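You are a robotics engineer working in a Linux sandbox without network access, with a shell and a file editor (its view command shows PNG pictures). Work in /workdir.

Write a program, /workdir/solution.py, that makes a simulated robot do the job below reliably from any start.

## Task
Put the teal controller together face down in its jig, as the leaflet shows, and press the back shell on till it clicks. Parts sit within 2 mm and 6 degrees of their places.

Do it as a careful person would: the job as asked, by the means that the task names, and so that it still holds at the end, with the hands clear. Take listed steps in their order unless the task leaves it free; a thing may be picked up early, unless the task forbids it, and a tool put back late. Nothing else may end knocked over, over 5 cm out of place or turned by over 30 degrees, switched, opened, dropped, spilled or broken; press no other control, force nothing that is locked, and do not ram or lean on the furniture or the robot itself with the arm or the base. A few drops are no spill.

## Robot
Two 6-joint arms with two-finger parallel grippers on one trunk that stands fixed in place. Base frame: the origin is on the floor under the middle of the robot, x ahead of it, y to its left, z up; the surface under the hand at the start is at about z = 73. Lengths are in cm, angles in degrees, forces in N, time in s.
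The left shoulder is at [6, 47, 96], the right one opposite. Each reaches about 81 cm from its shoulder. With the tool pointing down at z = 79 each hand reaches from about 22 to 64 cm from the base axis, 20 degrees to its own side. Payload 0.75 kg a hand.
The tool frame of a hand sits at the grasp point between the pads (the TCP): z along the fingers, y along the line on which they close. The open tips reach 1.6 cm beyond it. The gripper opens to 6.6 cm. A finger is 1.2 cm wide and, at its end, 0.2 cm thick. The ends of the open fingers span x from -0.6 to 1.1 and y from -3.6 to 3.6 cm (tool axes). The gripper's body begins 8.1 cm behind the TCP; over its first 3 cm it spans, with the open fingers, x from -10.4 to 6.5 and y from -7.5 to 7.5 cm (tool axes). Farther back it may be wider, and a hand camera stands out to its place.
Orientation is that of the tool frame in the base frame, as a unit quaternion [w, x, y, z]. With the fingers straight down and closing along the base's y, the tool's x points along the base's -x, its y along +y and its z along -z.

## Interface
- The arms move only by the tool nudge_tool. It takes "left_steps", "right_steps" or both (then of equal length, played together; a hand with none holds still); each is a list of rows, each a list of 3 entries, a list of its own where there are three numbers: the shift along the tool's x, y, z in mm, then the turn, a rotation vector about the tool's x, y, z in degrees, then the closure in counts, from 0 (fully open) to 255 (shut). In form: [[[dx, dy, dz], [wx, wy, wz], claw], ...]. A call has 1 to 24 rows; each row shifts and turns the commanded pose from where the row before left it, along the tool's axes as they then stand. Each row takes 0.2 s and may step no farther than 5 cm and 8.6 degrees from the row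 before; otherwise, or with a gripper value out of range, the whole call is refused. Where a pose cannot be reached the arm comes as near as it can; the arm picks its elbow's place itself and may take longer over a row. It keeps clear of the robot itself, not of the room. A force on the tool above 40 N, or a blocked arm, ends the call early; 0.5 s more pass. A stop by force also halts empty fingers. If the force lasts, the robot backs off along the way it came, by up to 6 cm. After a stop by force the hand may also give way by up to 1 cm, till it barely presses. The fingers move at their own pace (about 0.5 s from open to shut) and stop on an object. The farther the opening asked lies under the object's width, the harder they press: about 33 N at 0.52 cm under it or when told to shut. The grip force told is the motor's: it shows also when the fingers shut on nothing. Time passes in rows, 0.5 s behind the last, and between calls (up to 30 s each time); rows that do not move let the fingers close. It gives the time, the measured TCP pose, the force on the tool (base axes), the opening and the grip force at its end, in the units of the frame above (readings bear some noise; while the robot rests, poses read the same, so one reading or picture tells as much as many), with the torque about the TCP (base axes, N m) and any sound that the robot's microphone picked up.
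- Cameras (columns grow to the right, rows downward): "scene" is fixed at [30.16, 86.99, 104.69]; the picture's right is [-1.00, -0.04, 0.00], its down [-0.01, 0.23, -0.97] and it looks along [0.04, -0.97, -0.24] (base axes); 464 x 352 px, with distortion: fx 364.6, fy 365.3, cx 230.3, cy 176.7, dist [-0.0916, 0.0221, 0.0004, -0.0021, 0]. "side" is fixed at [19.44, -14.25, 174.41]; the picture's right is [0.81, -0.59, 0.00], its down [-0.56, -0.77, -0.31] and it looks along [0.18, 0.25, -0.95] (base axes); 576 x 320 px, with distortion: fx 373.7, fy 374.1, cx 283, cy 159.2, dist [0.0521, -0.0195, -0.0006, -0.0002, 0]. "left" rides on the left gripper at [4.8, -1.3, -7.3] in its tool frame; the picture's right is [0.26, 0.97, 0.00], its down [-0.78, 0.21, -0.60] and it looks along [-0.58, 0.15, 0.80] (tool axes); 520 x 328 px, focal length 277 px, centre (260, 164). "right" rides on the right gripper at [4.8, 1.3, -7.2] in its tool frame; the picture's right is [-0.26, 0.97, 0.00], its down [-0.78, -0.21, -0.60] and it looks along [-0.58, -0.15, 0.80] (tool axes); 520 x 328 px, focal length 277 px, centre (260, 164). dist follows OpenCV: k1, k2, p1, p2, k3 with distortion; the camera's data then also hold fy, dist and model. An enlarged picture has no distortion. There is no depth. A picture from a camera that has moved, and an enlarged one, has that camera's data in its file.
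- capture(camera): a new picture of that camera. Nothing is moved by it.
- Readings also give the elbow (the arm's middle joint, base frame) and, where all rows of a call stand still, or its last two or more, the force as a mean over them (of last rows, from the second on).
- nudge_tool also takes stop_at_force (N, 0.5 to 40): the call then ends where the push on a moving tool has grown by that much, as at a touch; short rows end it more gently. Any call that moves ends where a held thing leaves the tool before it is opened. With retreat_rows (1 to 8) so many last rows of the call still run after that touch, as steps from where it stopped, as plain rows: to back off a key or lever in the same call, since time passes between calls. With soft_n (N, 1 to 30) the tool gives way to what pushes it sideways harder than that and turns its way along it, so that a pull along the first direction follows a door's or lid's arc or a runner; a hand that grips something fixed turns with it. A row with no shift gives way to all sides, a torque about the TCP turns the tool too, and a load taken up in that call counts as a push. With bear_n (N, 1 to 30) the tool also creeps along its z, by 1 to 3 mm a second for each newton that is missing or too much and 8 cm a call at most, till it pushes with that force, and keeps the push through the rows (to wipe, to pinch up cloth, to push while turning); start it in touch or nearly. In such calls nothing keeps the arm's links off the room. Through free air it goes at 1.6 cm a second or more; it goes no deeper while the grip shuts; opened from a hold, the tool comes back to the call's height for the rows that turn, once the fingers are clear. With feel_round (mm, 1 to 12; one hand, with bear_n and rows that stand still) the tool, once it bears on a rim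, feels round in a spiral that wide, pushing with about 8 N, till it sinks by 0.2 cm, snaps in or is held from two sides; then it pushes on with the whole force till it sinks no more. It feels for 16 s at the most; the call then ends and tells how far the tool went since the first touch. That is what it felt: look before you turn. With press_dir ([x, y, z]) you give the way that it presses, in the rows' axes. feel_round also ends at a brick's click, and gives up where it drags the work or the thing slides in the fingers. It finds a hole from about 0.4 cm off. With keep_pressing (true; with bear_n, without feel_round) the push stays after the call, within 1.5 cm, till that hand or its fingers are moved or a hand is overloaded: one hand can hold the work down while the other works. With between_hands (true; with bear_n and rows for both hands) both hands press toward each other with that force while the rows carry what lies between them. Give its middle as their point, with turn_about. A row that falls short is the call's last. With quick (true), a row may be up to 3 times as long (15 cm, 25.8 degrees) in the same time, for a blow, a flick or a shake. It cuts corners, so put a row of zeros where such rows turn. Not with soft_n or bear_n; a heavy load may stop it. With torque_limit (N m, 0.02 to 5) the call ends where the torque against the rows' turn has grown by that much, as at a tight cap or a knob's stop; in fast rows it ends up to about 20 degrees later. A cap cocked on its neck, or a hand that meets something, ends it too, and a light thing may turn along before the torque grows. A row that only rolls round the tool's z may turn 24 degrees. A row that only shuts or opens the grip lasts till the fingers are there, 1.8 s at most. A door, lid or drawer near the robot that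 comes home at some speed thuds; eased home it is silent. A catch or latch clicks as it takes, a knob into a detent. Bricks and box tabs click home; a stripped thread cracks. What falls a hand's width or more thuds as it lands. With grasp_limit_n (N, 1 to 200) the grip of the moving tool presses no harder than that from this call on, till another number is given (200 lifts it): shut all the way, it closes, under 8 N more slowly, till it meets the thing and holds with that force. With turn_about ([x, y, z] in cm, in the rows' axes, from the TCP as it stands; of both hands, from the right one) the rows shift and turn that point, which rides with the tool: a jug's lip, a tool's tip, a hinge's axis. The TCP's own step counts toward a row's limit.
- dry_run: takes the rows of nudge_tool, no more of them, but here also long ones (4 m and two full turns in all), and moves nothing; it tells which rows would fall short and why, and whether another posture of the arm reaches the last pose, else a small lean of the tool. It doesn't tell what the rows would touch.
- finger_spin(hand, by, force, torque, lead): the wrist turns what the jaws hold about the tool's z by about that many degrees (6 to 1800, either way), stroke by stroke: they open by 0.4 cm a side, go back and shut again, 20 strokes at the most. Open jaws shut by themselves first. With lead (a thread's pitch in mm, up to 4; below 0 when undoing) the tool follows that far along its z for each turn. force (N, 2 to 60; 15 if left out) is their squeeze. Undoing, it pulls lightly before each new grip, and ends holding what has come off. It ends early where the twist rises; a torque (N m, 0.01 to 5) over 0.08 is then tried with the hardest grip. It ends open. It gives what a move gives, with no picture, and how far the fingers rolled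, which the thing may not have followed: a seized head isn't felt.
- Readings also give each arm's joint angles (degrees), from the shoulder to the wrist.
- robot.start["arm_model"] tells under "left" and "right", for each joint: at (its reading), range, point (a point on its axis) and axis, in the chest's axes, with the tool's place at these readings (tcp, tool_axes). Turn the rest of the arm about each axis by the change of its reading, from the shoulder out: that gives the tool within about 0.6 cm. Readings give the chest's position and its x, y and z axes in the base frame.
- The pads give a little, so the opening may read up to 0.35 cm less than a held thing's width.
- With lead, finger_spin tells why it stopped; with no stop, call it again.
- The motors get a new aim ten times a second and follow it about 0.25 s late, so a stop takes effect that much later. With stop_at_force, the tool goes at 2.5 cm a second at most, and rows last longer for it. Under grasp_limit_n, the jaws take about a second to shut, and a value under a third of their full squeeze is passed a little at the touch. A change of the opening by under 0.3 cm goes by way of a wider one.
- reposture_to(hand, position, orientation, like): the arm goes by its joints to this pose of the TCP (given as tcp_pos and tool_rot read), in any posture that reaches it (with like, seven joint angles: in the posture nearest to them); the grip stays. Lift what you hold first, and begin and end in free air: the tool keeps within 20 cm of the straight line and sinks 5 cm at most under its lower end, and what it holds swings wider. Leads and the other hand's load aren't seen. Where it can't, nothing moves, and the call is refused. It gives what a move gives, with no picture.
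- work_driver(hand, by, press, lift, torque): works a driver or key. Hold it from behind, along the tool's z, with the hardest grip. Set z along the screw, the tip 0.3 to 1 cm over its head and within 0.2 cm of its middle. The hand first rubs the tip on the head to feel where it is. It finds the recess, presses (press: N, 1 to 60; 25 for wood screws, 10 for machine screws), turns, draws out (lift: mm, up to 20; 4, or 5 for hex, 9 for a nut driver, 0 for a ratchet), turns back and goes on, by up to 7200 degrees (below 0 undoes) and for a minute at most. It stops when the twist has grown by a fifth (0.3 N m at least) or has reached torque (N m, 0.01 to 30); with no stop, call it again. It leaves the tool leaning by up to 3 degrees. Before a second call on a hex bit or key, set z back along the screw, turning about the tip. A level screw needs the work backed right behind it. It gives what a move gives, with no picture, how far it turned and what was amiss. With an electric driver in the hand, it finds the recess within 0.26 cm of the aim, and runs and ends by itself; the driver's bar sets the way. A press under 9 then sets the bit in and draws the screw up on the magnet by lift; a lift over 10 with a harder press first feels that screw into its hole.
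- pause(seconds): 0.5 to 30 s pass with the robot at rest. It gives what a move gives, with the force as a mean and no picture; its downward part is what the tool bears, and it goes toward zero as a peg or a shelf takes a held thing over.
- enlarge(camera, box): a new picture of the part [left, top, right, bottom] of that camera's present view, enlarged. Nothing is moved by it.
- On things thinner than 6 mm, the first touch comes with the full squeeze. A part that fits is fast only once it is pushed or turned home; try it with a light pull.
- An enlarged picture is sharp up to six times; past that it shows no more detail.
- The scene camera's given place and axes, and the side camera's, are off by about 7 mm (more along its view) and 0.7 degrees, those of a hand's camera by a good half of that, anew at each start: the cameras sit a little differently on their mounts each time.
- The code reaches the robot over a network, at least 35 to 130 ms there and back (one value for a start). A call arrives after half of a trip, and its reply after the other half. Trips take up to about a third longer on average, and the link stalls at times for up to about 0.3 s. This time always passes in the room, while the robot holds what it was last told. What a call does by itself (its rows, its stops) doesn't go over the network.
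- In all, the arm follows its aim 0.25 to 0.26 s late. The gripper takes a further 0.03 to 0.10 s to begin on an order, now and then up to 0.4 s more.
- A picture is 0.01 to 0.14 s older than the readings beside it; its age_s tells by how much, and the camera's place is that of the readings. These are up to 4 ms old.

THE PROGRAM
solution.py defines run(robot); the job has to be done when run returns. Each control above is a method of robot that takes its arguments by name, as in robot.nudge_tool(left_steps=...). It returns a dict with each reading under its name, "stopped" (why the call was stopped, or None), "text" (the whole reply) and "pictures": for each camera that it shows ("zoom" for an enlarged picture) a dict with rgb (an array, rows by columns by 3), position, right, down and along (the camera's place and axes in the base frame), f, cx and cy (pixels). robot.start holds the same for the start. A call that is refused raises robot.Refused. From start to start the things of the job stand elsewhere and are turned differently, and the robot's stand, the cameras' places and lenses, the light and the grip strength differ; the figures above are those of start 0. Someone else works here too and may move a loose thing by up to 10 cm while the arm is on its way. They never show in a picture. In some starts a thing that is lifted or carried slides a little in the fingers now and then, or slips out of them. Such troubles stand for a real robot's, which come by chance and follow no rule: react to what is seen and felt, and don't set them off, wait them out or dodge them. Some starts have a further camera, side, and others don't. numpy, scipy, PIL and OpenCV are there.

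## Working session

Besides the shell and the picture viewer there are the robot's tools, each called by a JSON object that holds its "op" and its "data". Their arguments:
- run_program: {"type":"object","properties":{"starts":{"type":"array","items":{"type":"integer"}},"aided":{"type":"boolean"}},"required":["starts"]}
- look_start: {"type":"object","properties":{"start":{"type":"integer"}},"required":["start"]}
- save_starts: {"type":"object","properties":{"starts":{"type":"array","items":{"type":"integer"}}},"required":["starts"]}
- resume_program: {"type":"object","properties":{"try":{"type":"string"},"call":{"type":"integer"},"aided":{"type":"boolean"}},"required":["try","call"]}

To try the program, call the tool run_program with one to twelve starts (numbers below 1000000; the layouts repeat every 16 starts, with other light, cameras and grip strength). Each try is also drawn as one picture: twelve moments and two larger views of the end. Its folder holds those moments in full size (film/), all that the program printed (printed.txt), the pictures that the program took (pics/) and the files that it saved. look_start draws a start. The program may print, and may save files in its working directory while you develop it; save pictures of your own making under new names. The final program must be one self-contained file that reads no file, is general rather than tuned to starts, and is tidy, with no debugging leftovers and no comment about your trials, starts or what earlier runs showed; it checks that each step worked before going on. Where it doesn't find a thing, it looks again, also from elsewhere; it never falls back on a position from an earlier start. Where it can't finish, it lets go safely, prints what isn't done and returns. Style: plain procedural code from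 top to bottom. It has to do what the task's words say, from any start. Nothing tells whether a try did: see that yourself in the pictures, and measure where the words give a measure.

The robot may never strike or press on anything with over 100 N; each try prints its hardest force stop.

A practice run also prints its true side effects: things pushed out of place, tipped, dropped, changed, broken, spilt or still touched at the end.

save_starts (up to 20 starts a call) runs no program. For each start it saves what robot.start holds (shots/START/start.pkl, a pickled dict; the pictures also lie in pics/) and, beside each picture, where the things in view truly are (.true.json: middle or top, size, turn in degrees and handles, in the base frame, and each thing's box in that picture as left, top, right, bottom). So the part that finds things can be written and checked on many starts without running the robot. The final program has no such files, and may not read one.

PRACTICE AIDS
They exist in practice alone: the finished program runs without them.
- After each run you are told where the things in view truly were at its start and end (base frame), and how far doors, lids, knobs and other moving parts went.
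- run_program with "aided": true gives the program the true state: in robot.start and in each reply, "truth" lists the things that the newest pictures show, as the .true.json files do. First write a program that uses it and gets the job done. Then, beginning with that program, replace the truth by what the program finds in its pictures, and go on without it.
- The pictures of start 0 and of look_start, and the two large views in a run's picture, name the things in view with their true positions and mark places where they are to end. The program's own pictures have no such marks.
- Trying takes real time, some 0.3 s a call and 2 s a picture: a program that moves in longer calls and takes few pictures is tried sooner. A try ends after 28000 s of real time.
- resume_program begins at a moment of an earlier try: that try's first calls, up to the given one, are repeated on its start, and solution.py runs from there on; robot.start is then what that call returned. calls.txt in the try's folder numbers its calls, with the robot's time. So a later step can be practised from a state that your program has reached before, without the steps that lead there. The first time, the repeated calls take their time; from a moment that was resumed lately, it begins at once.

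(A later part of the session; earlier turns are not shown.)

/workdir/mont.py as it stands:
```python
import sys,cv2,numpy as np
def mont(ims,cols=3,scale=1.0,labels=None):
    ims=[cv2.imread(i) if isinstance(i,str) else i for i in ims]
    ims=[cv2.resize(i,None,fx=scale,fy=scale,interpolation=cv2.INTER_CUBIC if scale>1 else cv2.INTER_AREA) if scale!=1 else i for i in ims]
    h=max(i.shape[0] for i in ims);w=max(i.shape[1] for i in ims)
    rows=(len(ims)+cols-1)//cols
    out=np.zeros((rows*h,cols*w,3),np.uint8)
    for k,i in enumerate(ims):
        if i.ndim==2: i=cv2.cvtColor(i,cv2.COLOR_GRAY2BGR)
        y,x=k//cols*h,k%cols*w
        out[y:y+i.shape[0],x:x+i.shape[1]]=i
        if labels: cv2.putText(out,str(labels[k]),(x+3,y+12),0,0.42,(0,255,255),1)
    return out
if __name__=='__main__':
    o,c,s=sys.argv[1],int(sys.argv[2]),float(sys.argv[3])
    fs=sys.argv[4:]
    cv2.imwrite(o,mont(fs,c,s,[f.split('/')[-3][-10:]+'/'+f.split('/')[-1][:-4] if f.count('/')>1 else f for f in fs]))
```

{"op": "run_program", "data": {"starts": [183,188,189,190,194,195,199,202,203,204,205,206]}}

```text
start 183: the program ran to its end; ended at 745 s after 493 calls; force stops 0; side effects: none; picture: runs/055_start183/film.png
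truly, at the start (base frame, cm): controller jig middle [47.0, -11.0, 74.5], turned -90.0 degrees; front shell middle [34.2, 23.2, 74.5], turned -49.0 degrees; orange pad button middle [44.0, 12.5, 74.2], turned 53.0 degrees; white pad button middle [29.5, -12.8, 74.2], turned -178.0 degrees; yellow pad button middle [40.6, 1.4, 74.2], turned 24.0 degrees; direction key middle [32.4, 8.9, 74.2], turned 47.0 degrees; rubber key sheet middle [35.5, -9.0, 74.7], turned -94.0 degrees; main board middle [52.5, -30.5, 74.8], turned -97.0 degrees; pouch battery middle [42.9, -40.6, 74.0], turned -34.0 degrees; vibration motor middle [28.6, -31.6, 74.1], turned -152.0 degrees; back shell middle [41.3, -29.1, 74.5], turned -95.0 degrees; project mat middle [43.0, -11.0, 73.7], turned -90.0 degrees; orange t-shirt middle [73.6, -46.7, 76.2], its own corners (two of the hem, then the upper outer ends) [[74.0, -54.6, 73.1], [73.2, -47.4, 73.1], [83.4, -41.8, 73.1], [65.9, -52.2, 73.1]], the middle of its top edge [75.8, -38.3, 73.5], 20% lying open
truly, at the end (base frame, cm): controller jig middle [47.0, -11.0, 74.5], turned -90.0 degrees; front shell middle [47.0, -11.0, 75.6], turned -90.0 degrees; white pad button middle [48.3, -6.9, 74.9], turned 90.0 degrees; yellow pad button middle [45.8, -6.9, 74.9], turned -3.0 degrees; direction key middle [47.0, -14.9, 74.9], turned 1.0 degrees; rubber key sheet middle [47.0, -11.0, 75.8], turned -90.0 degrees; main board middle [47.1, -11.0, 76.3], turned -90.0 degrees; pouch battery middle [47.1, -7.0, 76.6], turned -90.0 degrees; vibration motor middle [47.1, -15.1, 76.7], turned -90.0 degrees; back shell middle [47.0, -11.0, 76.7], turned -90.0 degrees; project mat middle [43.0, -11.0, 73.7], turned -90.0 degrees
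The controller is put together and its back shell has clicked home.

start 188: the program ran to its end; ended at 756 s after 485 calls; force stops 0; side effects: none; picture: runs/055_start188/film.png
truly, at the start (base frame, cm): controller jig middle [46.3, 4.2, 74.5], turned -102.0 degrees; front shell middle [44.8, 25.2, 74.5], turned 101.0 degrees; orange pad button middle [27.8, -11.8, 74.2], turned -142.0 degrees; white pad button middle [37.2, 13.3, 74.2], turned -153.0 degrees; purple pad button middle [52.2, 17.9, 74.2], turned 13.0 degrees; yellow pad button middle [30.2, 17.2, 74.2], turned -177.0 degrees; direction key middle [55.8, 0.2, 74.2], turned -23.0 degrees; rubber key sheet middle [35.5, -4.0, 74.7], turned -94.0 degrees; main board middle [52.5, -25.5, 74.8], turned -97.0 degrees; pouch battery middle [51.3, -35.5, 74.0], turned -118.0 degrees; vibration motor middle [35.2, -15.3, 74.1], turned -108.0 degrees; back shell middle [33.7, -30.0, 74.5], turned -162.0 degrees; project mat middle [43.0, -6.0, 73.7], turned -90.0 degrees; controller leaflet middle [72.3, 3.9, 86.3], turned -87.0 degrees
truly, at the end (base frame, cm): controller jig middle [46.2, 4.2, 74.5], turned -101.0 degrees; front shell middle [46.2, 4.2, 75.6], turned -102.0 degrees; orange pad button middle [47.2, 9.3, 74.9], turned -159.0 degrees; white pad button middle [48.2, 7.8, 74.9], turned 113.0 degrees; purple pad button middle [46.7, 6.8, 74.9], turned 47.0 degrees; direction key middle [45.4, 0.3, 74.9], turned -102.0 degrees; rubber key sheet middle [46.2, 4.2, 75.8], turned -101.0 degrees; main board middle [46.2, 4.1, 76.3], turned -101.0 degrees; pouch battery middle [47.0, 8.0, 76.6], turned -101.0 degrees; vibration motor middle [45.4, 0.0, 76.7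], turned -101.0 degrees; back shell middle [46.2, 4.2, 76.7], turned 78.0 degrees
The controller is put together and its back shell has clicked home.

start 189: the program ran to its end; ended at 923 s after 573 calls; force stops 0; side effects: none; picture: runs/055_start189/film.png
truly, at the start (base frame, cm): controller jig middle [52.0, -11.0, 74.5], turned -90.0 degrees; front shell middle [57.5, 8.0, 74.5], turned -84.0 degrees; orange pad button middle [42.0, 12.3, 74.2], turned 21.0 degrees; white pad button middle [32.3, 17.8, 74.2], turned -54.0 degrees; purple pad button middle [32.4, 12.9, 74.2], turned 43.0 degrees; yellow pad button middle [44.3, 17.9, 74.2], turned -122.0 degrees; direction key middle [31.5, 3.4, 74.0], turned -101.0 degrees; rubber key sheet middle [40.5, -9.0, 74.7], turned -94.0 degrees; main board middle [57.5, -30.5, 74.8], turned -97.0 degrees; pouch battery middle [52.5, -40.6, 74.0], turned 158.0 degrees; vibration motor middle [44.7, -42.3, 74.1], turned 116.0 degrees; back shell middle [34.8, -33.6, 74.5], turned 87.0 degrees; project mat middle [48.0, -11.0, 73.7], turned -90.0 degrees
truly, at the end (base frame, cm): controller jig middle [52.0, -11.0, 74.5], turned -90.0 degrees; front shell middle [51.9, -11.0, 75.6], turned -90.0 degrees; orange pad button middle [51.9, -5.8, 74.9], turned 63.0 degrees; white pad button middle [53.2, -7.1, 74.9], turned -68.0 degrees; purple pad button middle [52.0, -8.2, 74.9], turned 52.0 degrees; yellow pad button middle [50.7, -7.0, 74.9], turned -9.0 degrees; direction key middle [51.9, -15.0, 74.9], turned -90.0 degrees; rubber key sheet middle [51.9, -11.0, 75.8], turned -90.0 degrees; main board middle [51.9, -11.1, 76.3], turned -90.0 degrees; pouch battery middle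 [51.9, -7.1, 76.6], turned -90.0 degrees; vibration motor middle [52.0, -15.3, 76.7], turned -90.0 degrees; back shell middle [51.9, -11.0, 76.7], turned -89.0 degrees; project mat middle [48.0, -11.0, 73.7], turned -90.0 degrees
The controller is put together and its back shell has clicked home.

start 190: the program ran to its end; ended at 915 s after 571 calls; force stops 0; side effects: none; picture: runs/055_start190/film.png
truly, at the start (base frame, cm): controller jig middle [52.0, -1.0, 74.5], turned -90.0 degrees; front shell middle [42.8, 31.0, 74.5], turned -172.0 degrees; orange pad button middle [60.0, 26.0, 74.2], turned 94.0 degrees; white pad button middle [32.7, -3.0, 74.2], turned 24.0 degrees; purple pad button middle [41.0, -8.4, 74.2], turned 117.0 degrees; yellow pad button middle [50.0, 21.0, 74.2], turned -77.0 degrees; direction key middle [32.9, 21.5, 74.2], turned -155.0 degrees; rubber key sheet middle [40.5, 1.0, 74.7], turned -94.0 degrees; main board middle [57.5, -20.5, 74.8], turned -97.0 degrees; pouch battery middle [46.5, -17.0, 74.0], turned 20.0 degrees; vibration motor middle [64.4, -25.1, 74.0], turned -38.0 degrees; back shell middle [54.4, -33.3, 74.5], turned 163.0 degrees; project mat middle [48.0, -1.0, 73.7], turned -90.0 degrees
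truly, at the end (base frame, cm): controller jig middle [51.8, -1.1, 74.5], turned -90.0 degrees; front shell middle [51.8, -1.1, 75.6], turned -90.0 degrees; yellow pad button middle [50.6, 2.9, 74.9], turned -157.0 degrees; direction key middle [51.8, -5.1, 74.9], turned 179.0 degrees; rubber key sheet middle [51.9, -1.2, 75.8], turned -89.0 degrees; main board middle [51.9, -1.1, 76.3], turned -90.0 degrees; pouch battery middle [51.8, 2.9, 76.6], turned -90.0 degrees; vibration motor middle [51.9, -5.3, 76.7], turned -90.0 degrees; back shell middle [51.8, -1.1, 76.7], turned -90.0 degrees
The controller is put together and its back shell has clicked home.

start 194: the program ran to its end; ended at 1334 s after 881 calls; force stops 0; side effects: none; picture: runs/055_start194/film.png
truly, at the start (base frame, cm): controller jig middle [56.7, -6.2, 74.5], turned 107.0 degrees; front shell middle [56.6, 15.8, 74.5], turned -176.0 degrees; orange pad button middle [45.8, 22.4, 74.2], turned 78.0 degrees; white pad button middle [51.3, 7.6, 74.2], turned 149.0 degrees; purple pad button middle [44.5, 2.7, 74.2], turned -37.0 degrees; yellow pad button middle [30.1, 9.7, 73.6], turned 91.0 degrees; direction key middle [44.8, 14.2, 74.2], turned 93.0 degrees; rubber key sheet middle [40.5, -9.0, 74.7], turned -94.0 degrees; main board middle [57.5, -30.5, 74.8], turned -97.0 degrees; pouch battery middle [50.2, -20.8, 74.0], turned 85.0 degrees; vibration motor middle [53.0, -44.1, 74.1], turned -168.0 degrees; back shell middle [35.6, -27.7, 74.5], turned 95.0 degrees; project mat middle [48.0, -11.0, 73.7], turned -90.0 degrees
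truly, at the end (base frame, cm): controller jig middle [53.6, -7.8, 74.5], turned 92.0 degrees; front shell middle [53.6, -7.8, 75.6], turned -88.0 degrees; orange pad button middle [53.4, -2.6, 74.9], turned 123.0 degrees; white pad button middle [54.8, -3.8, 74.9], turned 117.0 degrees; purple pad button middle [53.5, -5.0, 74.9], turned -59.0 degrees; yellow pad button middle [52.3, -3.8, 74.9], turned -150.0 degrees; direction key middle [53.8, -11.7, 74.9], turned 92.0 degrees; rubber key sheet middle [53.6, -7.7, 75.8], turned -89.0 degrees; main board middle [53.6, -7.7, 76.3], turned -88.0 degrees; pouch battery middle [53.6, -3.7, 76.6], turned -88.0 degrees; vibration motor middle [53.8, -11.9, 76.7], turned -88.0 degrees; back shell middle [53.6, -7.8, 76.7], turned -88.0 degrees; project mat middle [48.0, -11.0, 73.7], turned -90.0 degrees
The controller is put together and its back shell has clicked home.

start 195: the program ran to its end; ended at 870 s after 559 calls; force stops 0; side effects: none; picture: runs/055_start195/film.png
truly, at the start (base frame, cm): controller jig middle [52.0, -6.0, 74.5], turned -90.0 degrees; front shell middle [57.5, 13.0, 74.5], turned -84.0 degrees; orange pad button middle [35.8, 22.0, 74.2], turned 168.0 degrees; white pad button middle [50.4, 19.7, 74.2], turned -149.0 degrees; purple pad button middle [38.1, 28.6, 74.2], turned 75.0 degrees; yellow pad button middle [36.3, 6.2, 74.2], turned 23.0 degrees; direction key middle [31.6, -8.5, 74.1], turned -84.0 degrees; rubber key sheet middle [40.5, -4.0, 74.7], turned -94.0 degrees; main board middle [57.5, -25.5, 74.8], turned -97.0 degrees; pouch battery middle [60.1, -6.5, 74.0], turned -31.0 degrees; vibration motor middle [36.3, -14.4, 74.1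], turned -36.0 degrees; back shell middle [49.6, -32.1, 74.5], turned -91.0 degrees; project mat middle [48.0, -6.0, 73.7], turned -90.0 degrees
truly, at the end (base frame, cm): controller jig middle [51.9, -6.1, 74.5], turned -90.0 degrees; front shell middle [51.9, -6.1, 75.6], turned -90.0 degrees; orange pad button middle [51.9, -0.8, 74.9], turned 5.0 degrees; white pad button middle [53.1, -2.1, 74.9], turned -68.0 degrees; purple pad button middle [52.0, -3.3, 74.9], turned -45.0 degrees; direction key middle [51.9, -10.1, 74.9], turned 1.0 degrees; rubber key sheet middle [51.9, -6.1, 75.8], turned -89.0 degrees; main board middle [51.9, -6.1, 76.3], turned -90.0 degrees; pouch battery middle [51.9, -2.2, 76.6], turned -91.0 degrees; vibration motor middle [51.8, -10.3, 76.7], turned -90.0 degrees; back shell middle [51.9, -6.1, 76.7], turned -89.0 degrees
The controller is put together and its back shell has clicked home.

start 199: the program ran to its end; ended at 719 s after 465 calls; force stops 0; side effects: none; picture: runs/055_start199/film.png
truly, at the start (base frame, cm): controller jig middle [47.0, -11.0, 74.5], turned -90.0 degrees; front shell middle [34.2, 23.2, 74.5], turned -49.0 degrees; orange pad button middle [44.0, 12.5, 74.2], turned 53.0 degrees; white pad button middle [29.5, -12.8, 74.2], turned -178.0 degrees; purple pad button middle [39.2, -17.5, 74.2], turned 168.0 degrees; yellow pad button middle [40.6, 1.4, 74.2], turned 24.0 degrees; direction key middle [32.4, 8.9, 74.2], turned 47.0 degrees; rubber key sheet middle [35.5, -9.0, 74.7], turned -94.0 degrees; main board middle [52.5, -30.5, 74.8], turned -97.0 degrees; pouch battery middle [42.9, -40.6, 74.0], turned -34.0 degrees; vibration motor middle [28.6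, -31.6, 74.1], turned -152.0 degrees; back shell middle [41.3, -29.1, 74.5], turned -95.0 degrees; project mat middle [43.0, -11.0, 73.7], turned -90.0 degrees
truly, at the end (base frame, cm): controller jig middle [47.0, -10.9, 74.5], turned -90.0 degrees; front shell middle [47.0, -11.0, 75.6], turned -90.0 degrees; orange pad button middle [47.0, -5.8, 74.9], turned 104.0 degrees; white pad button middle [48.2, -7.0, 74.9], turned 94.0 degrees; purple pad button middle [47.0, -8.2, 74.9], turned -176.0 degrees; yellow pad button middle [45.7, -7.0, 74.9], turned -15.0 degrees; direction key middle [47.1, -15.0, 74.9], turned 90.0 degrees; rubber key sheet middle [42.5, -8.7, 75.2], turned -90.0 degrees; main board middle [52.5, -30.5, 74.8], turned -97.0 degrees; pouch battery middle [42.9, -40.6, 74.0], turned -34.0 degrees; vibration motor middle [28.6, -31.6, 74.1], turned -152.0 degrees; back shell middle [41.3, -29.1, 74.5], turned -95.0 degrees; project mat middle [43.0, -11.0, 73.7], turned -90.0 degrees
Not done: the back shell hasn't clicked home. Parts that aren't in: sheet, board, battery, motor, back

start 202: the program ran to its end; ended at 1246 s after 771 calls; force stops 0; side effects: none; picture: runs/055_start202/film.png
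truly, at the start (base frame, cm): controller jig middle [54.8, -7.6, 74.5], turned -80.0 degrees; front shell middle [58.7, 10.7, 74.5], turned -102.0 degrees; orange pad button middle [45.8, -23.0, 74.2], turned 25.0 degrees; white pad button middle [32.3, -0.4, 74.2], turned -69.0 degrees; purple pad button middle [36.1, 19.2, 74.2], turned 28.0 degrees; yellow pad button middle [30.1, -4.1, 73.6], turned -104.0 degrees; direction key middle [46.1, 18.3, 74.2], turned -17.0 degrees; rubber key sheet middle [40.5, -4.0, 74.7], turned -94.0 degrees; main board middle [57.5, -25.5, 74.8], turned -97.0 degrees; pouch battery middle [36.1, 5.7, 74.0], turned 148.0 degrees; vibration motor middle [50.1, -36.9, 74.1], turned -61.0 degrees; back shell middle [39.7, -34.6, 74.5], turned 88.0 degrees; project mat middle [48.0, -6.0, 73.7], turned -90.0 degrees
truly, at the end (base frame, cm): controller jig middle [51.5, -9.6, 74.5], turned -90.0 degrees; front shell middle [51.6, -9.7, 75.6], turned -90.0 degrees; purple pad button middle [51.6, -6.9, 74.9], turned 64.0 degrees; direction key middle [51.6, -13.6, 74.9], turned -90.0 degrees; rubber key sheet middle [51.6, -9.7, 75.8], turned -91.0 degrees; main board middle [51.6, -9.7, 76.3], turned -91.0 degrees; pouch battery middle [51.7, -5.7, 76.6], turned -91.0 degrees; vibration motor middle [51.5, -13.9, 76.7], turned -91.0 degrees; back shell middle [51.6, -9.7, 76.7], turned 89.0 degrees
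The controller is put together and its back shell has clicked home.

start 203: the program ran to its end; ended at 1602 s after 1088 calls; force stops 0; side effects: none; picture: runs/055_start203/film.png
truly, at the start (base frame, cm): controller jig middle [57.0, -6.0, 74.5], turned -90.0 degrees; front shell middle [54.9, 23.4, 74.5], turned 102.0 degrees; orange pad button middle [39.4, 20.6, 74.2], turned -97.0 degrees; white pad button middle [44.3, 24.3, 74.2], turned 74.0 degrees; purple pad button middle [40.7, -6.8, 74.2], turned 171.0 degrees; yellow pad button middle [66.9, -12.8, 74.2], turned 106.0 degrees; direction key middle [45.6, 5.5, 74.2], turned 6.0 degrees; rubber key sheet middle [45.5, -4.0, 74.7], turned -94.0 degrees; main board middle [62.5, -25.5, 74.8], turned -97.0 degrees; pouch battery middle [38.5, -16.8, 74.0], turned -49.0 degrees; vibration motor middle [44.7, -35.4, 74.1], turned 46.0 degrees; back shell middle [44.9, -28.5, 74.5], turned -177.0 degrees; project mat middle [53.0, -6.0, 73.7], turned -90.0 degrees
truly, at the end (base frame, cm): controller jig middle [55.2, -2.4, 74.5], turned -104.0 degrees; front shell middle [55.2, -2.5, 75.6], turned -104.0 degrees; white pad button middle [57.4, 1.2, 74.9], turned 168.0 degrees; purple pad button middle [55.8, 0.3, 74.9], turned -152.0 degrees; direction key middle [54.2, -6.3, 74.9], turned 76.0 degrees; rubber key sheet middle [55.2, -2.4, 75.8], turned -106.0 degrees; main board middle [55.2, -2.4, 76.3], turned -105.0 degrees; pouch battery middle [56.1, 1.5, 76.6], turned -104.0 degrees; back shell middle [55.2, -2.5, 76.7], turned 76.0 degrees
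The controller is put together and its back shell has clicked home.

start 204: the program ran to its end; ended at 838 s after 551 calls; force stops 0; side effects: none; picture: runs/055_start204/film.png
truly, at the start (base frame, cm): controller jig middle [46.3, 4.2, 74.5], turned -102.0 degrees; front shell middle [44.8, 25.2, 74.5], turned 101.0 degrees; orange pad button middle [27.8, -11.8, 74.2], turned -142.0 degrees; white pad button middle [37.2, 13.3, 74.2], turned -153.0 degrees; purple pad button middle [52.2, 17.9, 74.2], turned 13.0 degrees; yellow pad button middle [30.2, 17.2, 74.2], turned -177.0 degrees; direction key middle [55.8, 0.2, 74.2], turned -23.0 degrees; rubber key sheet middle [35.5, -4.0, 74.7], turned -94.0 degrees; main board middle [52.5, -25.5, 74.8], turned -97.0 degrees; pouch battery middle [51.3, -35.5, 74.0], turned -118.0 degrees; vibration motor middle [35.2, -15.3, 74.1], turned -108.0 degrees; back shell middle [33.7, -30.0, 74.5], turned -162.0 degrees; project mat middle [43.0, -6.0, 73.7], turned -90.0 degrees; controller leaflet middle [72.3, 3.9, 86.3], turned -87.0 degrees
truly, at the end (base frame, cm): controller jig middle [46.4, 4.2, 74.5], turned -102.0 degrees; front shell middle [46.5, 4.2, 75.6], turned -102.0 degrees; orange pad button middle [47.6, 9.3, 74.9], turned -145.0 degrees; white pad button middle [48.5, 7.8, 74.9], turned -96.0 degrees; purple pad button middle [47.0, 6.9, 74.9], turned 36.0 degrees; yellow pad button middle [46.1, 8.3, 74.9], turned 85.0 degrees; direction key middle [45.6, 0.2, 74.9], turned -12.0 degrees; rubber key sheet middle [46.5, 4.2, 75.8], turned -102.0 degrees; main board middle [46.4, 4.1, 76.3], turned -103.0 degrees; pouch battery middle [47.3, 8.0, 76.6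], turned -103.0 degrees; vibration motor middle [45.4, 0.0, 76.7], turned -103.0 degrees; back shell middle [46.5, 4.2, 76.7], turned 78.0 degrees
The controller is put together and its back shell has clicked home.

start 205: the program ran to its end; ended at 996 s after 631 calls; force stops 0; side effects: none; picture: runs/055_start205/film.png
truly, at the start (base frame, cm): controller jig middle [52.0, -11.0, 74.5], turned -90.0 degrees; front shell middle [57.5, 8.0, 74.5], turned -84.0 degrees; orange pad button middle [42.0, 12.3, 74.2], turned 21.0 degrees; white pad button middle [32.3, 17.8, 74.2], turned -54.0 degrees; purple pad button middle [32.4, 12.9, 74.2], turned 43.0 degrees; yellow pad button middle [44.3, 17.9, 74.2], turned -122.0 degrees; direction key middle [31.5, 3.4, 74.0], turned -101.0 degrees; rubber key sheet middle [40.5, -9.0, 74.7], turned -94.0 degrees; main board middle [57.5, -30.5, 74.8], turned -97.0 degrees; pouch battery middle [52.5, -40.6, 74.0], turned 158.0 degrees; vibration motor middle [44.7, -42.3, 74.1], turned 116.0 degrees; back shell middle [34.8, -33.6, 74.5], turned 87.0 degrees; project mat middle [48.0, -11.0, 73.7], turned -90.0 degrees
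truly, at the end (base frame, cm): controller jig middle [52.0, -11.0, 74.5], turned -90.0 degrees; front shell middle [52.0, -11.0, 75.6], turned -90.0 degrees; orange pad button middle [52.0, -5.8, 74.9], turned 50.0 degrees; white pad button middle [53.2, -6.9, 74.9], turned -23.0 degrees; purple pad button middle [52.0, -8.2, 74.9], turned -49.0 degrees; direction key middle [52.0, -15.0, 74.9], turned -90.0 degrees; rubber key sheet middle [52.1, -10.9, 75.8], turned -90.0 degrees; main board middle [52.1, -10.9, 76.3], turned -90.0 degrees; pouch battery middle [52.1, -6.9, 76.6], turned -90.0 degrees; vibration motor middle [52.0, -15.1, 76.7], turned -90.0 degrees; back shell middle [52.0, -11.0, 76.7], turned -90.0 degrees; project mat middle [48.0, -11.0, 73.7], turned -90.0 degrees
The controller is put together and its back shell has clicked home.

start 206: the program ran to its end; ended at 976 s after 591 calls; force stops 0; side effects: none; picture: runs/055_start206/film.png
truly, at the start (base frame, cm): controller jig middle [52.0, -1.0, 74.5], turned -90.0 degrees; front shell middle [42.8, 31.0, 74.5], turned -172.0 degrees; orange pad button middle [60.0, 26.0, 74.2], turned 94.0 degrees; white pad button middle [32.7, -3.0, 74.2], turned 24.0 degrees; purple pad button middle [41.0, -8.4, 74.2], turned 117.0 degrees; yellow pad button middle [50.0, 21.0, 74.2], turned -77.0 degrees; direction key middle [32.9, 21.5, 74.2], turned -155.0 degrees; rubber key sheet middle [40.5, 1.0, 74.7], turned -94.0 degrees; main board middle [57.5, -20.5, 74.8], turned -97.0 degrees; pouch battery middle [46.5, -17.0, 74.0], turned 20.0 degrees; vibration motor middle [64.4, -25.1, 74.0], turned -38.0 degrees; back shell middle [54.4, -33.3, 74.5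], turned 163.0 degrees; project mat middle [48.0, -1.0, 73.7], turned -90.0 degrees
truly, at the end (base frame, cm): controller jig middle [51.9, -1.2, 74.5], turned -90.0 degrees; front shell middle [51.9, -1.2, 75.6], turned -90.0 degrees; white pad button middle [53.1, 2.8, 74.9], turned 94.0 degrees; purple pad button middle [51.9, 1.5, 74.9], turned 129.0 degrees; direction key middle [51.9, -5.2, 74.9], turned -180.0 degrees; rubber key sheet middle [51.9, -1.3, 75.8], turned -90.0 degrees; main board middle [51.9, -1.2, 76.3], turned -90.0 degrees; pouch battery middle [52.0, 2.7, 76.6], turned -90.0 degrees; vibration motor middle [51.9, -5.5, 76.7], turned -90.0 degrees; back shell middle [51.9, -1.2, 76.7], turned -89.0 degrees
The controller is put together and its back shell has clicked home.
```

View /workdir/runs/055_start199/film.png

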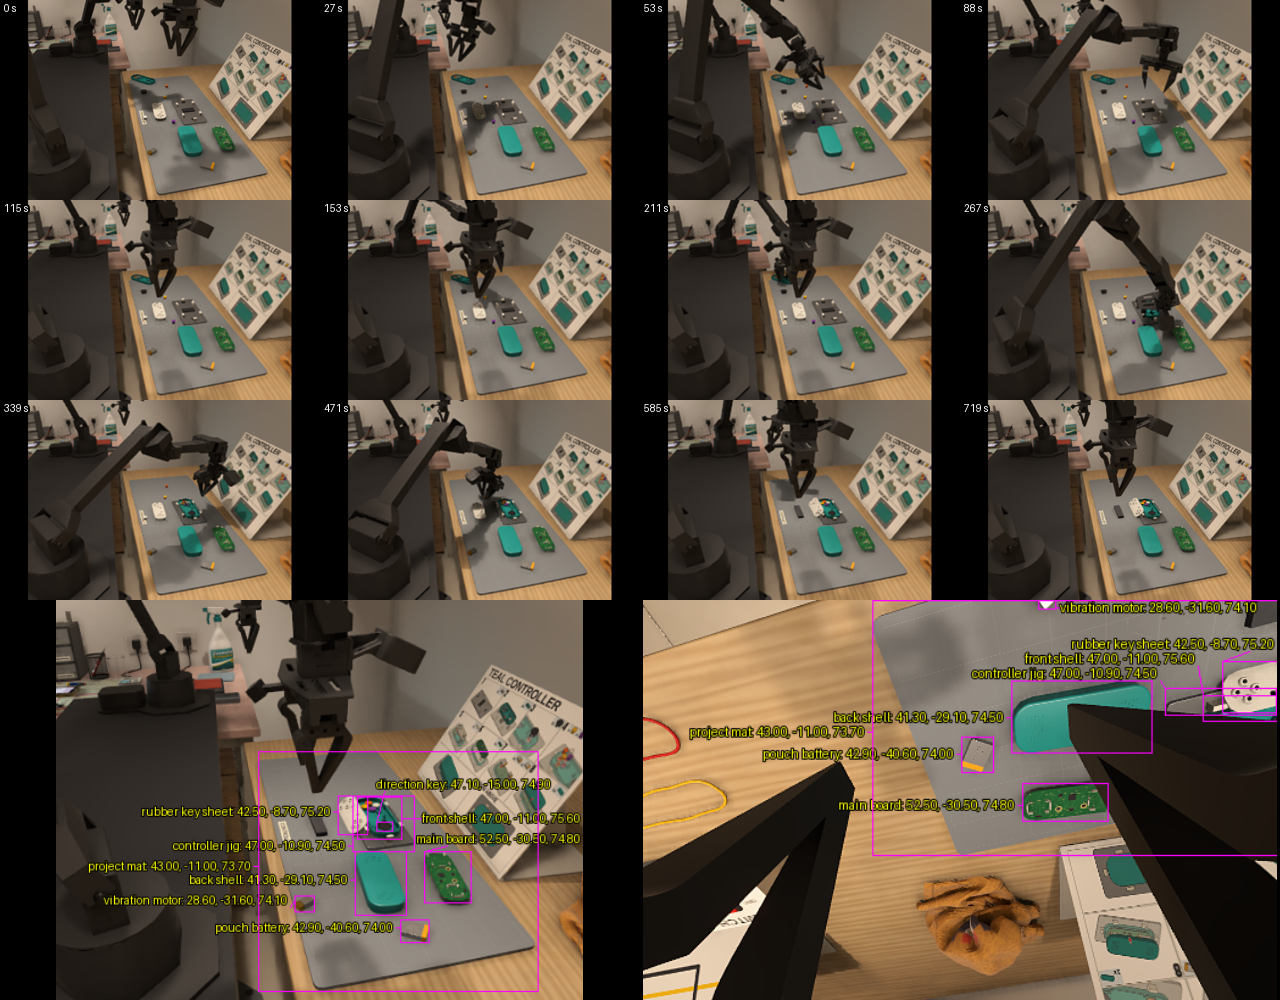

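```bash
cd /workdir; ls runs/055_start199/pics | grep png | awk -F_ '$1+0>=280' | tr '\n' ' '; cat runs/055_start199/printed.txt
```

```text
285_zoom.png 289_zoom.png 290_right.png 294_zoom.png 302_zoom.png 309_zoom.png 310_zoom.png 312_zoom.png 315_zoom.png 327_zoom.png 328_zoom.png 330_zoom.png 331_right.png 335_zoom.png 341_zoom.png 349_zoom.png 350_zoom.png 354_zoom.png 357_zoom.png 362_right.png 368_right.png 369_zoom.png 370_zoom.png 372_right.png 373_zoom.png 374_zoom.png 376_right.png 377_zoom.png 378_zoom.png 379_zoom.png 380_zoom.png 381_zoom.png 382_zoom.png 384_right.png 385_zoom.png 388_right.png 389_zoom.png 390_zoom.png 392_right.png 393_zoom.png 394_zoom.png 395_zoom.png 396_zoom.png 397_zoom.png 398_zoom.png 400_right.png 401_zoom.png 402_zoom.png 403_zoom.png 404_zoom.png 405_zoom.png 406_zoom.png 411_left.png 413_left.png 415_left.png 417_left.png 419_left.png 421_left.png 423_left.png 426_right.png 428_right.png 430_right.png 432_right.png 435_right.png 437_right.png 439_right.png 441_right.png 442_zoom.png 443_zoom.png 445_right.png 446_zoom.png 447_zoom.png 448_zoom.png 449_zoom.png 450_zoom.png 451_zoom.png 453_right.png 454_zoom.png 455_zoom.png 456_zoom.png 457_zoom.png 460_right.png 461_zoom.png 462_zoom.png 464_right.png 465_zoom.png 466_zoom.png 468_right.png 469_zoom.png 470_zoom.png 472_right.png 473_zoom.png 474_zoom.png 476_right.png 477_zoom.png 478_zoom.png 480_right.png 481_zoom.png 482_zoom.png 484_right.png 485_zoom.png 486_zoom.png 489_right.png 490_zoom.png 491_zoom.png 493_right.png 494_zoom.png 495_zoom.png 497_right.png 498_zoom.png 499_zoom.png 501_right.png 502_zoom.png 503_zoom.png 505_right.png 506_zoom.png 507_zoom.png 509_right.png 510_zoom.png 511_zoom.png Not done: the back shell hasn't clicked home. Parts that aren't in: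 sheet, board, battery, motor, back
```

```bash
cd /workdir && python3 - <<'E'
import cv2
from mont import mont
fs='357_zoom 362_right 368_right 369_zoom 370_zoom 372_right 373_zoom 376_right 377_zoom 384_right 385_zoom 388_right'.split()
ims=[cv2.imread(f'runs/055_start199/pics/{n}.png') for n in fs]
ims=[cv2.resize(i,(420,int(420*i.shape[0]/i.shape[1]))) for i in ims]
cv2.imwrite('m.png',mont(ims,3,1,fs))
E
sed -n 350,392p runs/055_start199/calls.txt | tr '\n' ';'
```

```text
350 560.2 s enlarge;351 560.5 s enlarge;352 561.7 s enlarge;353 562.1 s enlarge;354 563.3 s enlarge;355 563.7 s enlarge;356 567.6 s nudge_tool;357 567.7 s capture;358 568.5 s enlarge;359 568.8 s enlarge;360 569.9 s enlarge;361 570.3 s enlarge;362 571.7 s enlarge;363 572.1 s enlarge;364 578.6 s nudge_tool;365 581.1 s nudge_tool;366 584.9 s nudge_tool;367 585.0 s capture;368 588.0 s nudge_tool;369 588.0 s capture;370 589.9 s nudge_tool;371 589.9 s capture;372 591.7 s nudge_tool;373 591.8 s capture;374 595.0 s nudge_tool;375 595.0 s capture;376 596.6 s nudge_tool;377 596.7 s capture;378 599.3 s nudge_tool;379 599.3 s capture;380 602.2 s nudge_tool;381 606.0 s nudge_tool;382 606.0 s capture;383 609.0 s nudge_tool;384 609.0 s capture;385 610.9 s nudge_tool;386 610.9 s capture;387 612.7 s nudge_tool;388 612.8 s capture;389 616.0 s nudge_tool;390 616.0 s capture;391 617.6 s nudge_tool;392 617.7 s capture;
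```

View /workdir/m.png

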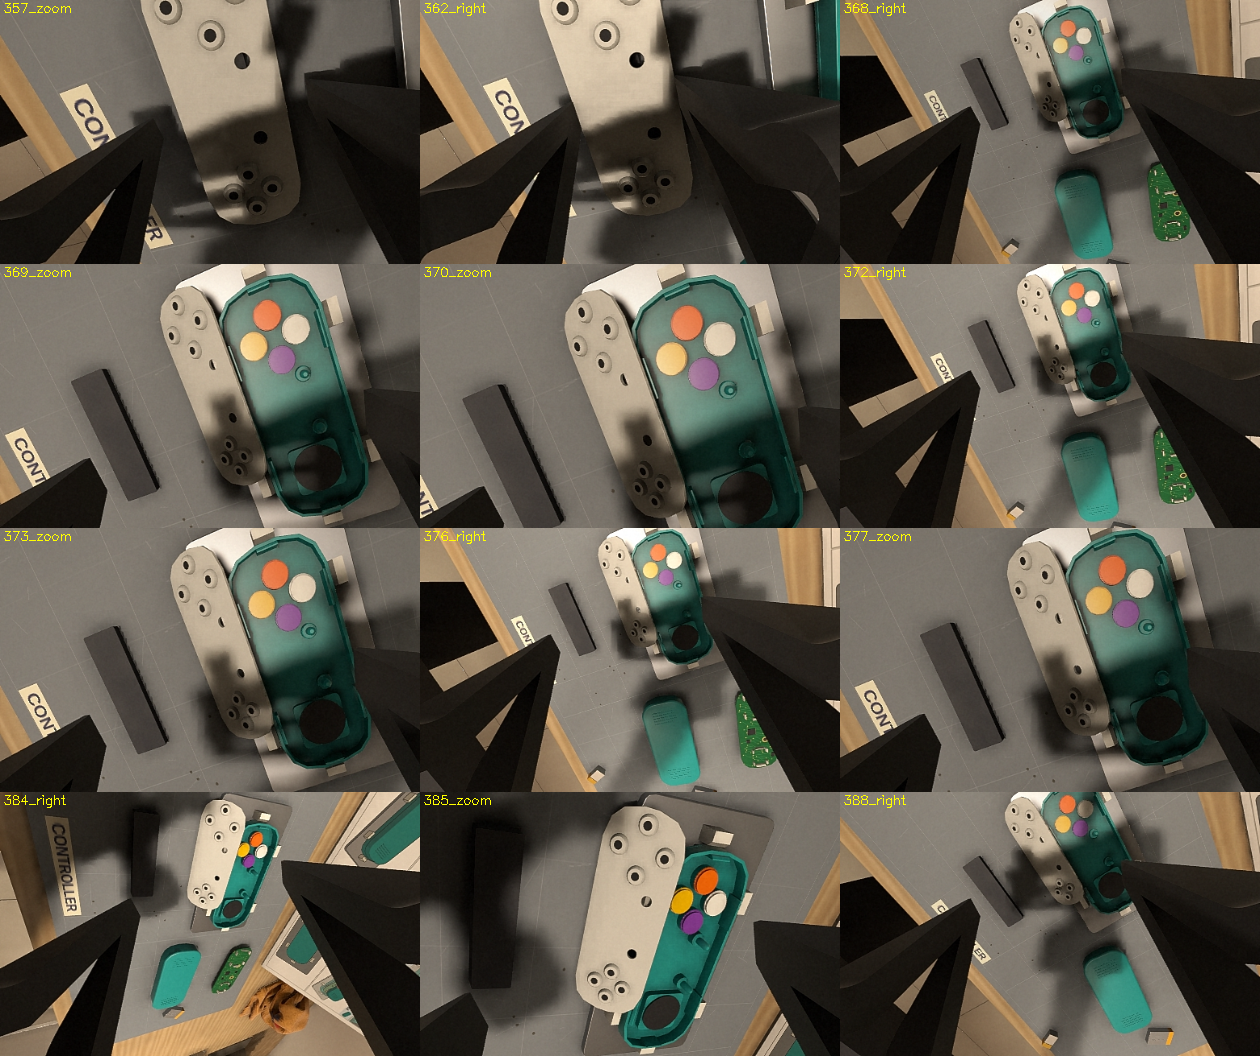

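```bash
cd /workdir && grep -n "^def \|^class " solution.py | awk -F: '$1>600' | cut -c1-110 | tr '\n' ';' | sed 's/def //g'
```

```text
605:hide_load(view):;614:blocked(m, P, eye):;628:edge_points(m, eye, step):;647:in_sight(view, C, covers):;656:edges_across(image, u, normal, reach):;672:fit(view, m, T0, slack, doubt, covers=()):;705:colour_maps(image):;713:paint_score(m, mean_of):;719:paint_match(view, m, T, covers=()):;731:top_view(views, middle, span, cell, shiny=False):;780:scan(top, m, guesses, reach, taken=(), keep=1):;823:note_sighting(view, spot, T, information):;828:calibrate(rounds=2):;872:grips(width, level, lowest, depth, squeeze, azimuths=(0, 180), spots=((0, 0),), leans=range(-20, 46, 5;887:button_grips():;918:cells_of(P):;923:lay_ground(mat, leaflet=(-60, 60)):;932:obstacles(without=None, also=()):;947:clearance(tools, points, heights, margins=0):;953:finger_clearance(tools, openings, heights):;959:strain(hand, tools):;968:twins(name, T):;973:nearest_twin(name, T, like):;977:crowding(tools, maps):;982:cramp(tools, width, maps):;988:grip_costs(hand, name, T, choices, maps=None):;999:fitting(name):;1003:least_cost(name, T, choices, maps=None):;1009:best_move(name, start, goal, maps, choices, hands=HANDS):;1020:free_mat(name, poses, maps, gap):;1028:resting_places(name, maps, lying):;1037:plan_stop(name, start, maps, choices, holder=None, lying=False):;1067:on_ground(name, T):;1073:plan_move(name):;1082:seat_in_jig(name):;1087:goal_of(name):;1091:distance_to_seat(name):;1095:hemmed_in(name):;1102:handier_place():;1117:fingertip_poses(point):;1123:plan_shove(name):;1154:follow(robot, hand, path, pace=3.0, claw=None):;1165:line(hand, start, end):;1173:lift(robot, hand, height, pace=1.0):;1178:hand_points(hand):;1186:travel(robot, hand, target, claw=None):;1211:set_fingers(robot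, hand, opening, **options):;1215:park(robot, hand):;1221:make_room(robot, hand):;1225:viewpoints(hand, point, distances, slants, high=.28):;1250:corners(name, T, margin=0):;1255:centre(name, T):;1259:turned(name, T, by=180, step=None):;1267:silhouette(view, T, solids):;1275:align_cross(view, T):;1286:recognise(view, name, hypotheses, reach, covers=()):;1311:is_ring(view, T):;1317:glance(robot, hand, name, hypotheses, reach, least=.72, points=None):;1338:stations(robot, hand):;1347:fit_mount(hand, views):;1357:find_mat(views):;1379:sight_jig(robot, hand, count=6):;1406:note_landmark(name, found):;1420:survey(robot):;1449:levelled(name, T):;1454:ways_to_lie(name, T):;1472:floats(name, found):;1479:examine(robot, hand, name, T, reach=1.5, least=.7):;1492:look_aslant(robot, hand, point, avoid=()):;1502:look_from_afar(robot, hand, point, avoid=()):;1514:free_hand_for(point):;1518:grounded(name, T, eye):;1527:search(robot, name):;1555:widest_opening(name, tool, width):;1564:approach(robot, hand, name, grip, start):;1594:check_load(robot, hand):;1624:inch_up(robot, hand, height):;1634:work_free(robot, hand, opening):;1651:let_go(robot, hand, status="loose", rise=HOVER):;1662:pick(robot, hand, name, grip, start):;1686:put_down(robot, hand):;1702:shove(robot, name, dearest):;1720:slide_jig(robot, goal):;1744:vantage(hand, over):;1758:sight_jig_again(robot, hand, reach=2, spin=8):;1768:sight_seat(robot, hand, name):;1782:working_point(hand):;1786:downhill(hand):;1791:sink(robot, hand, depth):;1796:rub(robot, hand, shift, radius, depth):;1806:feel_in(robot, hand, name, spin):;1841:hook_on(robot, hand, spin):;1864:insert(robot, hand, name):;1901:sight_in_seat(robot, hand, name):;1919:check_seat(robot, name):;1941:fix_on_jig(name, seat):;1946:take_off_jig(name, status):;1954:touch(robot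, point, height):;1968:rub_down(robot, name):;1976:press(robot, point, force):;1987:recover(robot):;1996:fetch(robot, name):;2015:busy_hand():;2019:bring_out(robot, name):;2034:next_step(robot, name):;2058:fit_part(robot, name):;2069:press_home(robot):;2080:return_jig(robot):;2090:get_ready(robot):;2100:assemble(robot):;2119:clear_hands(robot):;2131:run(robot):;
```

```bash
cd /workdir && sed -n 1449,1592p solution.py
```

```text
def levelled(name, T):
    x, y, z = apply(T, [0, 0, MODEL[name]["face"]])
    return flat(x, y, z - MODEL[name]["face"], yaw_of(T))


def ways_to_lie(name, T):
    """Hypotheses for a thing that may lie anyhow with its middle about where it is in T."""
    c, own = centre(name, T), pose((0, 0, -MODEL[name]["size"][2] / 2))
    ways = [(turned(name, pose(c) @ own), [.5, .5, .8, 3, 3, 10], 0)]
    yaws, spin = (0, 90, 180, 270), 45
    if name in RINGS:
        tips = [(0, tilt, 0) for tilt in (25, 50, 82, 180)]
    elif is_small(name):
        tips = [(25, 0, 0), (0, 25, 0)] + ([(17, 17, 0), (180, 0, 0)] if name == "key" else [(-25, 0, 0), (0, -25, 0)])
        tips += [(90, 0, 0)] * (name == "motor")
    else:
        tips, spin = [(0, 0, 0), (18, 0, 0), (-18, 0, 0), (0, 8, 0), (0, -8, 0)], 15
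        yaws = yaw_of(T) + np.arange(0, MODEL[name]["period"], 180)
    for tip, yaw in itertools.product(tips, yaws):
        ways.append((turned(name, flat(*c, yaw) @ pose(v=tip) @ own, spin), [.5, .5, .8, 15, 15, 15], .03))
    return ways


def floats(name, found):
    """Whether a small thing would hang in the air where it seemed to be, so that a larger one was taken for it."""
    skin = apply(found["pose"], MODEL[name]["skin"])
    distance = norm((camera(found["view"]) - found["pose"])[:3, 3])
    return is_small(name) and (skin[:, 2] - obstacles(name)[1][cells_of(skin)]).min() > .4 + .045 * distance


def examine(robot, hand, name, T, reach=1.5, least=.7):
    """Looks closely for a loose thing near the pose T and notes how it lies. Returns whether it is there."""
    slack = [.5, .5, .5, 2, 2, 8] if tilt_of(T) < 5 else [.5, .5, .5, 10, 10, 10]
    found = glance(robot, hand, name, [(turned(name, T, 45 if name == "key" else 12), slack, 0)], reach)
    if not found or found["quality"] < .84 and name != "jig":
        found = glance(robot, hand, name, ways_to_lie(name, found["pose"] if found else T), reach, .7) or found
    if found and found["quality"] > least and not floats(name, found):
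        T = levelled(name, found["pose"]) if is_small(name) and tilt_of(found["pose"]) < 7 else found["pose"]
        PLACE[name], STATUS[name] = nearest_twin(name, T, PLACE[name]), "loose"
        return True
    return False


def look_aslant(robot, hand, point, avoid=()):
    """Takes the hand to where the point shows from close by and from the side, away from the eyes in avoid."""
    tools, q, cost = viewpoints(hand, point, (20, 24, 30), (35, 45), .15)
    eyes = (tools @ mount(hand))[:, :3, 3]
    cost = cost + norm(eyes - point, axis=1) / 4 + norm(q - ARM[hand]["q"], axis=1) / 20
    for eye in avoid:
        cost = cost + np.maximum(14 - norm(eyes - eye, axis=1), 0)
    travel(robot, hand, tools[cost.argmin()], claw=0)


def look_from_afar(robot, hand, point, avoid=()):
    """Takes the hand to where the point and its surroundings show, away from the eyes in avoid. Returns the view."""
    make_room(robot, hand)
    tools, q, cost = viewpoints(hand, point, (26, 34, 44), (5, 20, 35, 50))
    eyes = (tools @ mount(hand))[:, :3, 3]
    cost = cost + norm(eyes - point, axis=1) / 6 + norm((eyes - point)[:, :2], axis=1) / 8 + norm(q - ARM[hand]["q"], axis=1) / 40
    for eye in avoid:
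        cost = cost + np.maximum(16 - norm(eyes - eye, axis=1), 0)
    travel(robot, hand, tools[cost.argmin()], claw=0)
    return snap(robot, hand)


def free_hand_for(point):
    return min(HANDS, key=lambda hand: norm(point - SHOULDER[hand]) + 999 * bool(ARM[hand]["load"]))


def grounded(name, T, eye):
    """The pose T, slid along the line of sight till the thing rests on what is under it."""
    heights = obstacles(name)[0]
    for _ in range(3):
        skin, ray = apply(T, MODEL[name]["skin"]), centre(name, T) - eye
        T = pose(ray * (np.median(heights[cells_of(skin)]) - skin[:, 2].min()) / ray[2]) @ T
    return T


def search(robot, name):
    """Looks for a thing that isn't where it was: from two sides nearby, then over the whole table."""
    m, eyes = MODEL[name], []
    STATUS[name] = "lost"
    for attempt in range(3):
        middle, reach = np.r_[PLACE[name][:2, 3], MAT_TOP + m["face"]], np.array([13, 13])
        hand = free_hand_for(middle)
        if attempt < 2:
            views = [look_from_afar(robot, hand, middle, eyes)]
            eyes.append(camera(views[0])[:3, 3])
        else:
            views = [view for hand in HANDS if not ARM[hand]["load"] for view in stations(robot, hand)]
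            middle[:2], reach = ROOM["mat"][:2, 3], np.array([22, 44])
        top = top_view(views, middle, reach + 10, .16 if attempt < 2 else .2, name == "motor")
        known = {**{other: goal_of(other) for other in FITTED}, **PLACE}
        taken = [(other, T) for other, T in known.items() if STATUS[other] != "lost" and is_small(name) and (is_small(other) or attempt == 2)]
        for _, T in scan(top, m, turned(name, flat(*middle[:2], MAT_TOP)), reach, taken, 3 if attempt < 2 else 7):
            T = grounded(name, T, top["eye"])
            if attempt == 2:
                hand = free_hand_for(T[:3, 3])
                look_from_afar(robot, hand, T[:3, 3])
            if examine(robot, hand, name, T, least=.82 - .05 * attempt):
                return True
    return False


# ---------------------------------------------------------------- handling

def widest_opening(name, tool, width):
    heights = obstacles(name)[1]
    for extra in (1.6, 1.1):
        opening = min(width + extra, FULL_OPEN)
        if finger_clearance(tool, [opening], heights) > 0:
            return opening
    return min(width + .7, FULL_OPEN)


def approach(robot, hand, name, grip, start):
    """Brings the open fingers round the thing. Returns False where it turns out to lie otherwise than planned."""
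    spin = pose(v=turn_of(PLACE[name][:3, :3].T @ start[:3, :3]))

    def tool():
        T = PLACE[name] @ spin
        is_round = name in RINGS or name == "key"
        return T @ flat(0, 0, 0, twist(inv(T) @ start)[5] * is_round) @ grip["pose"]

    make_room(robot, hand)
    planned = tool()
    travel(robot, hand, raised(planned, HOVER), claw_for(widest_opening(name, planned, grip["width"])))
    if not examine(robot, hand, name, PLACE[name]):
        STATUS[name] = "lost"
        return False
    change = twist(inv(planned) @ tool())
    if norm(change[:3]) > 2 or norm(change[3:]) > 12 or np.isinf(strain(hand, tool())):
        return False
    tips = apply(tool(), finger_points(grip["width"]))[:, 2].min()
    top = apply(PLACE[name], MODEL[name]["skin"])[:, 2].max()
    settle(robot, hand, raised(tool(), np.clip(top - tips, 0, 1.3) + .3), (.3, .15, .3, 2.5), PINCH)
    if not examine(robot, hand, name, PLACE[name], .6):
        lift(robot, hand, HOVER)
        return False
    settled = settle(robot, hand, tool(), (.12, .05 if name in RINGS else .1, .07, 2), PINCH)
    if name in ON_PINS and clearance(tool(), finger_points(grip["width"]), ROOM["ground"]) < .1:
        sink(robot, hand, .4)
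    return settled
```

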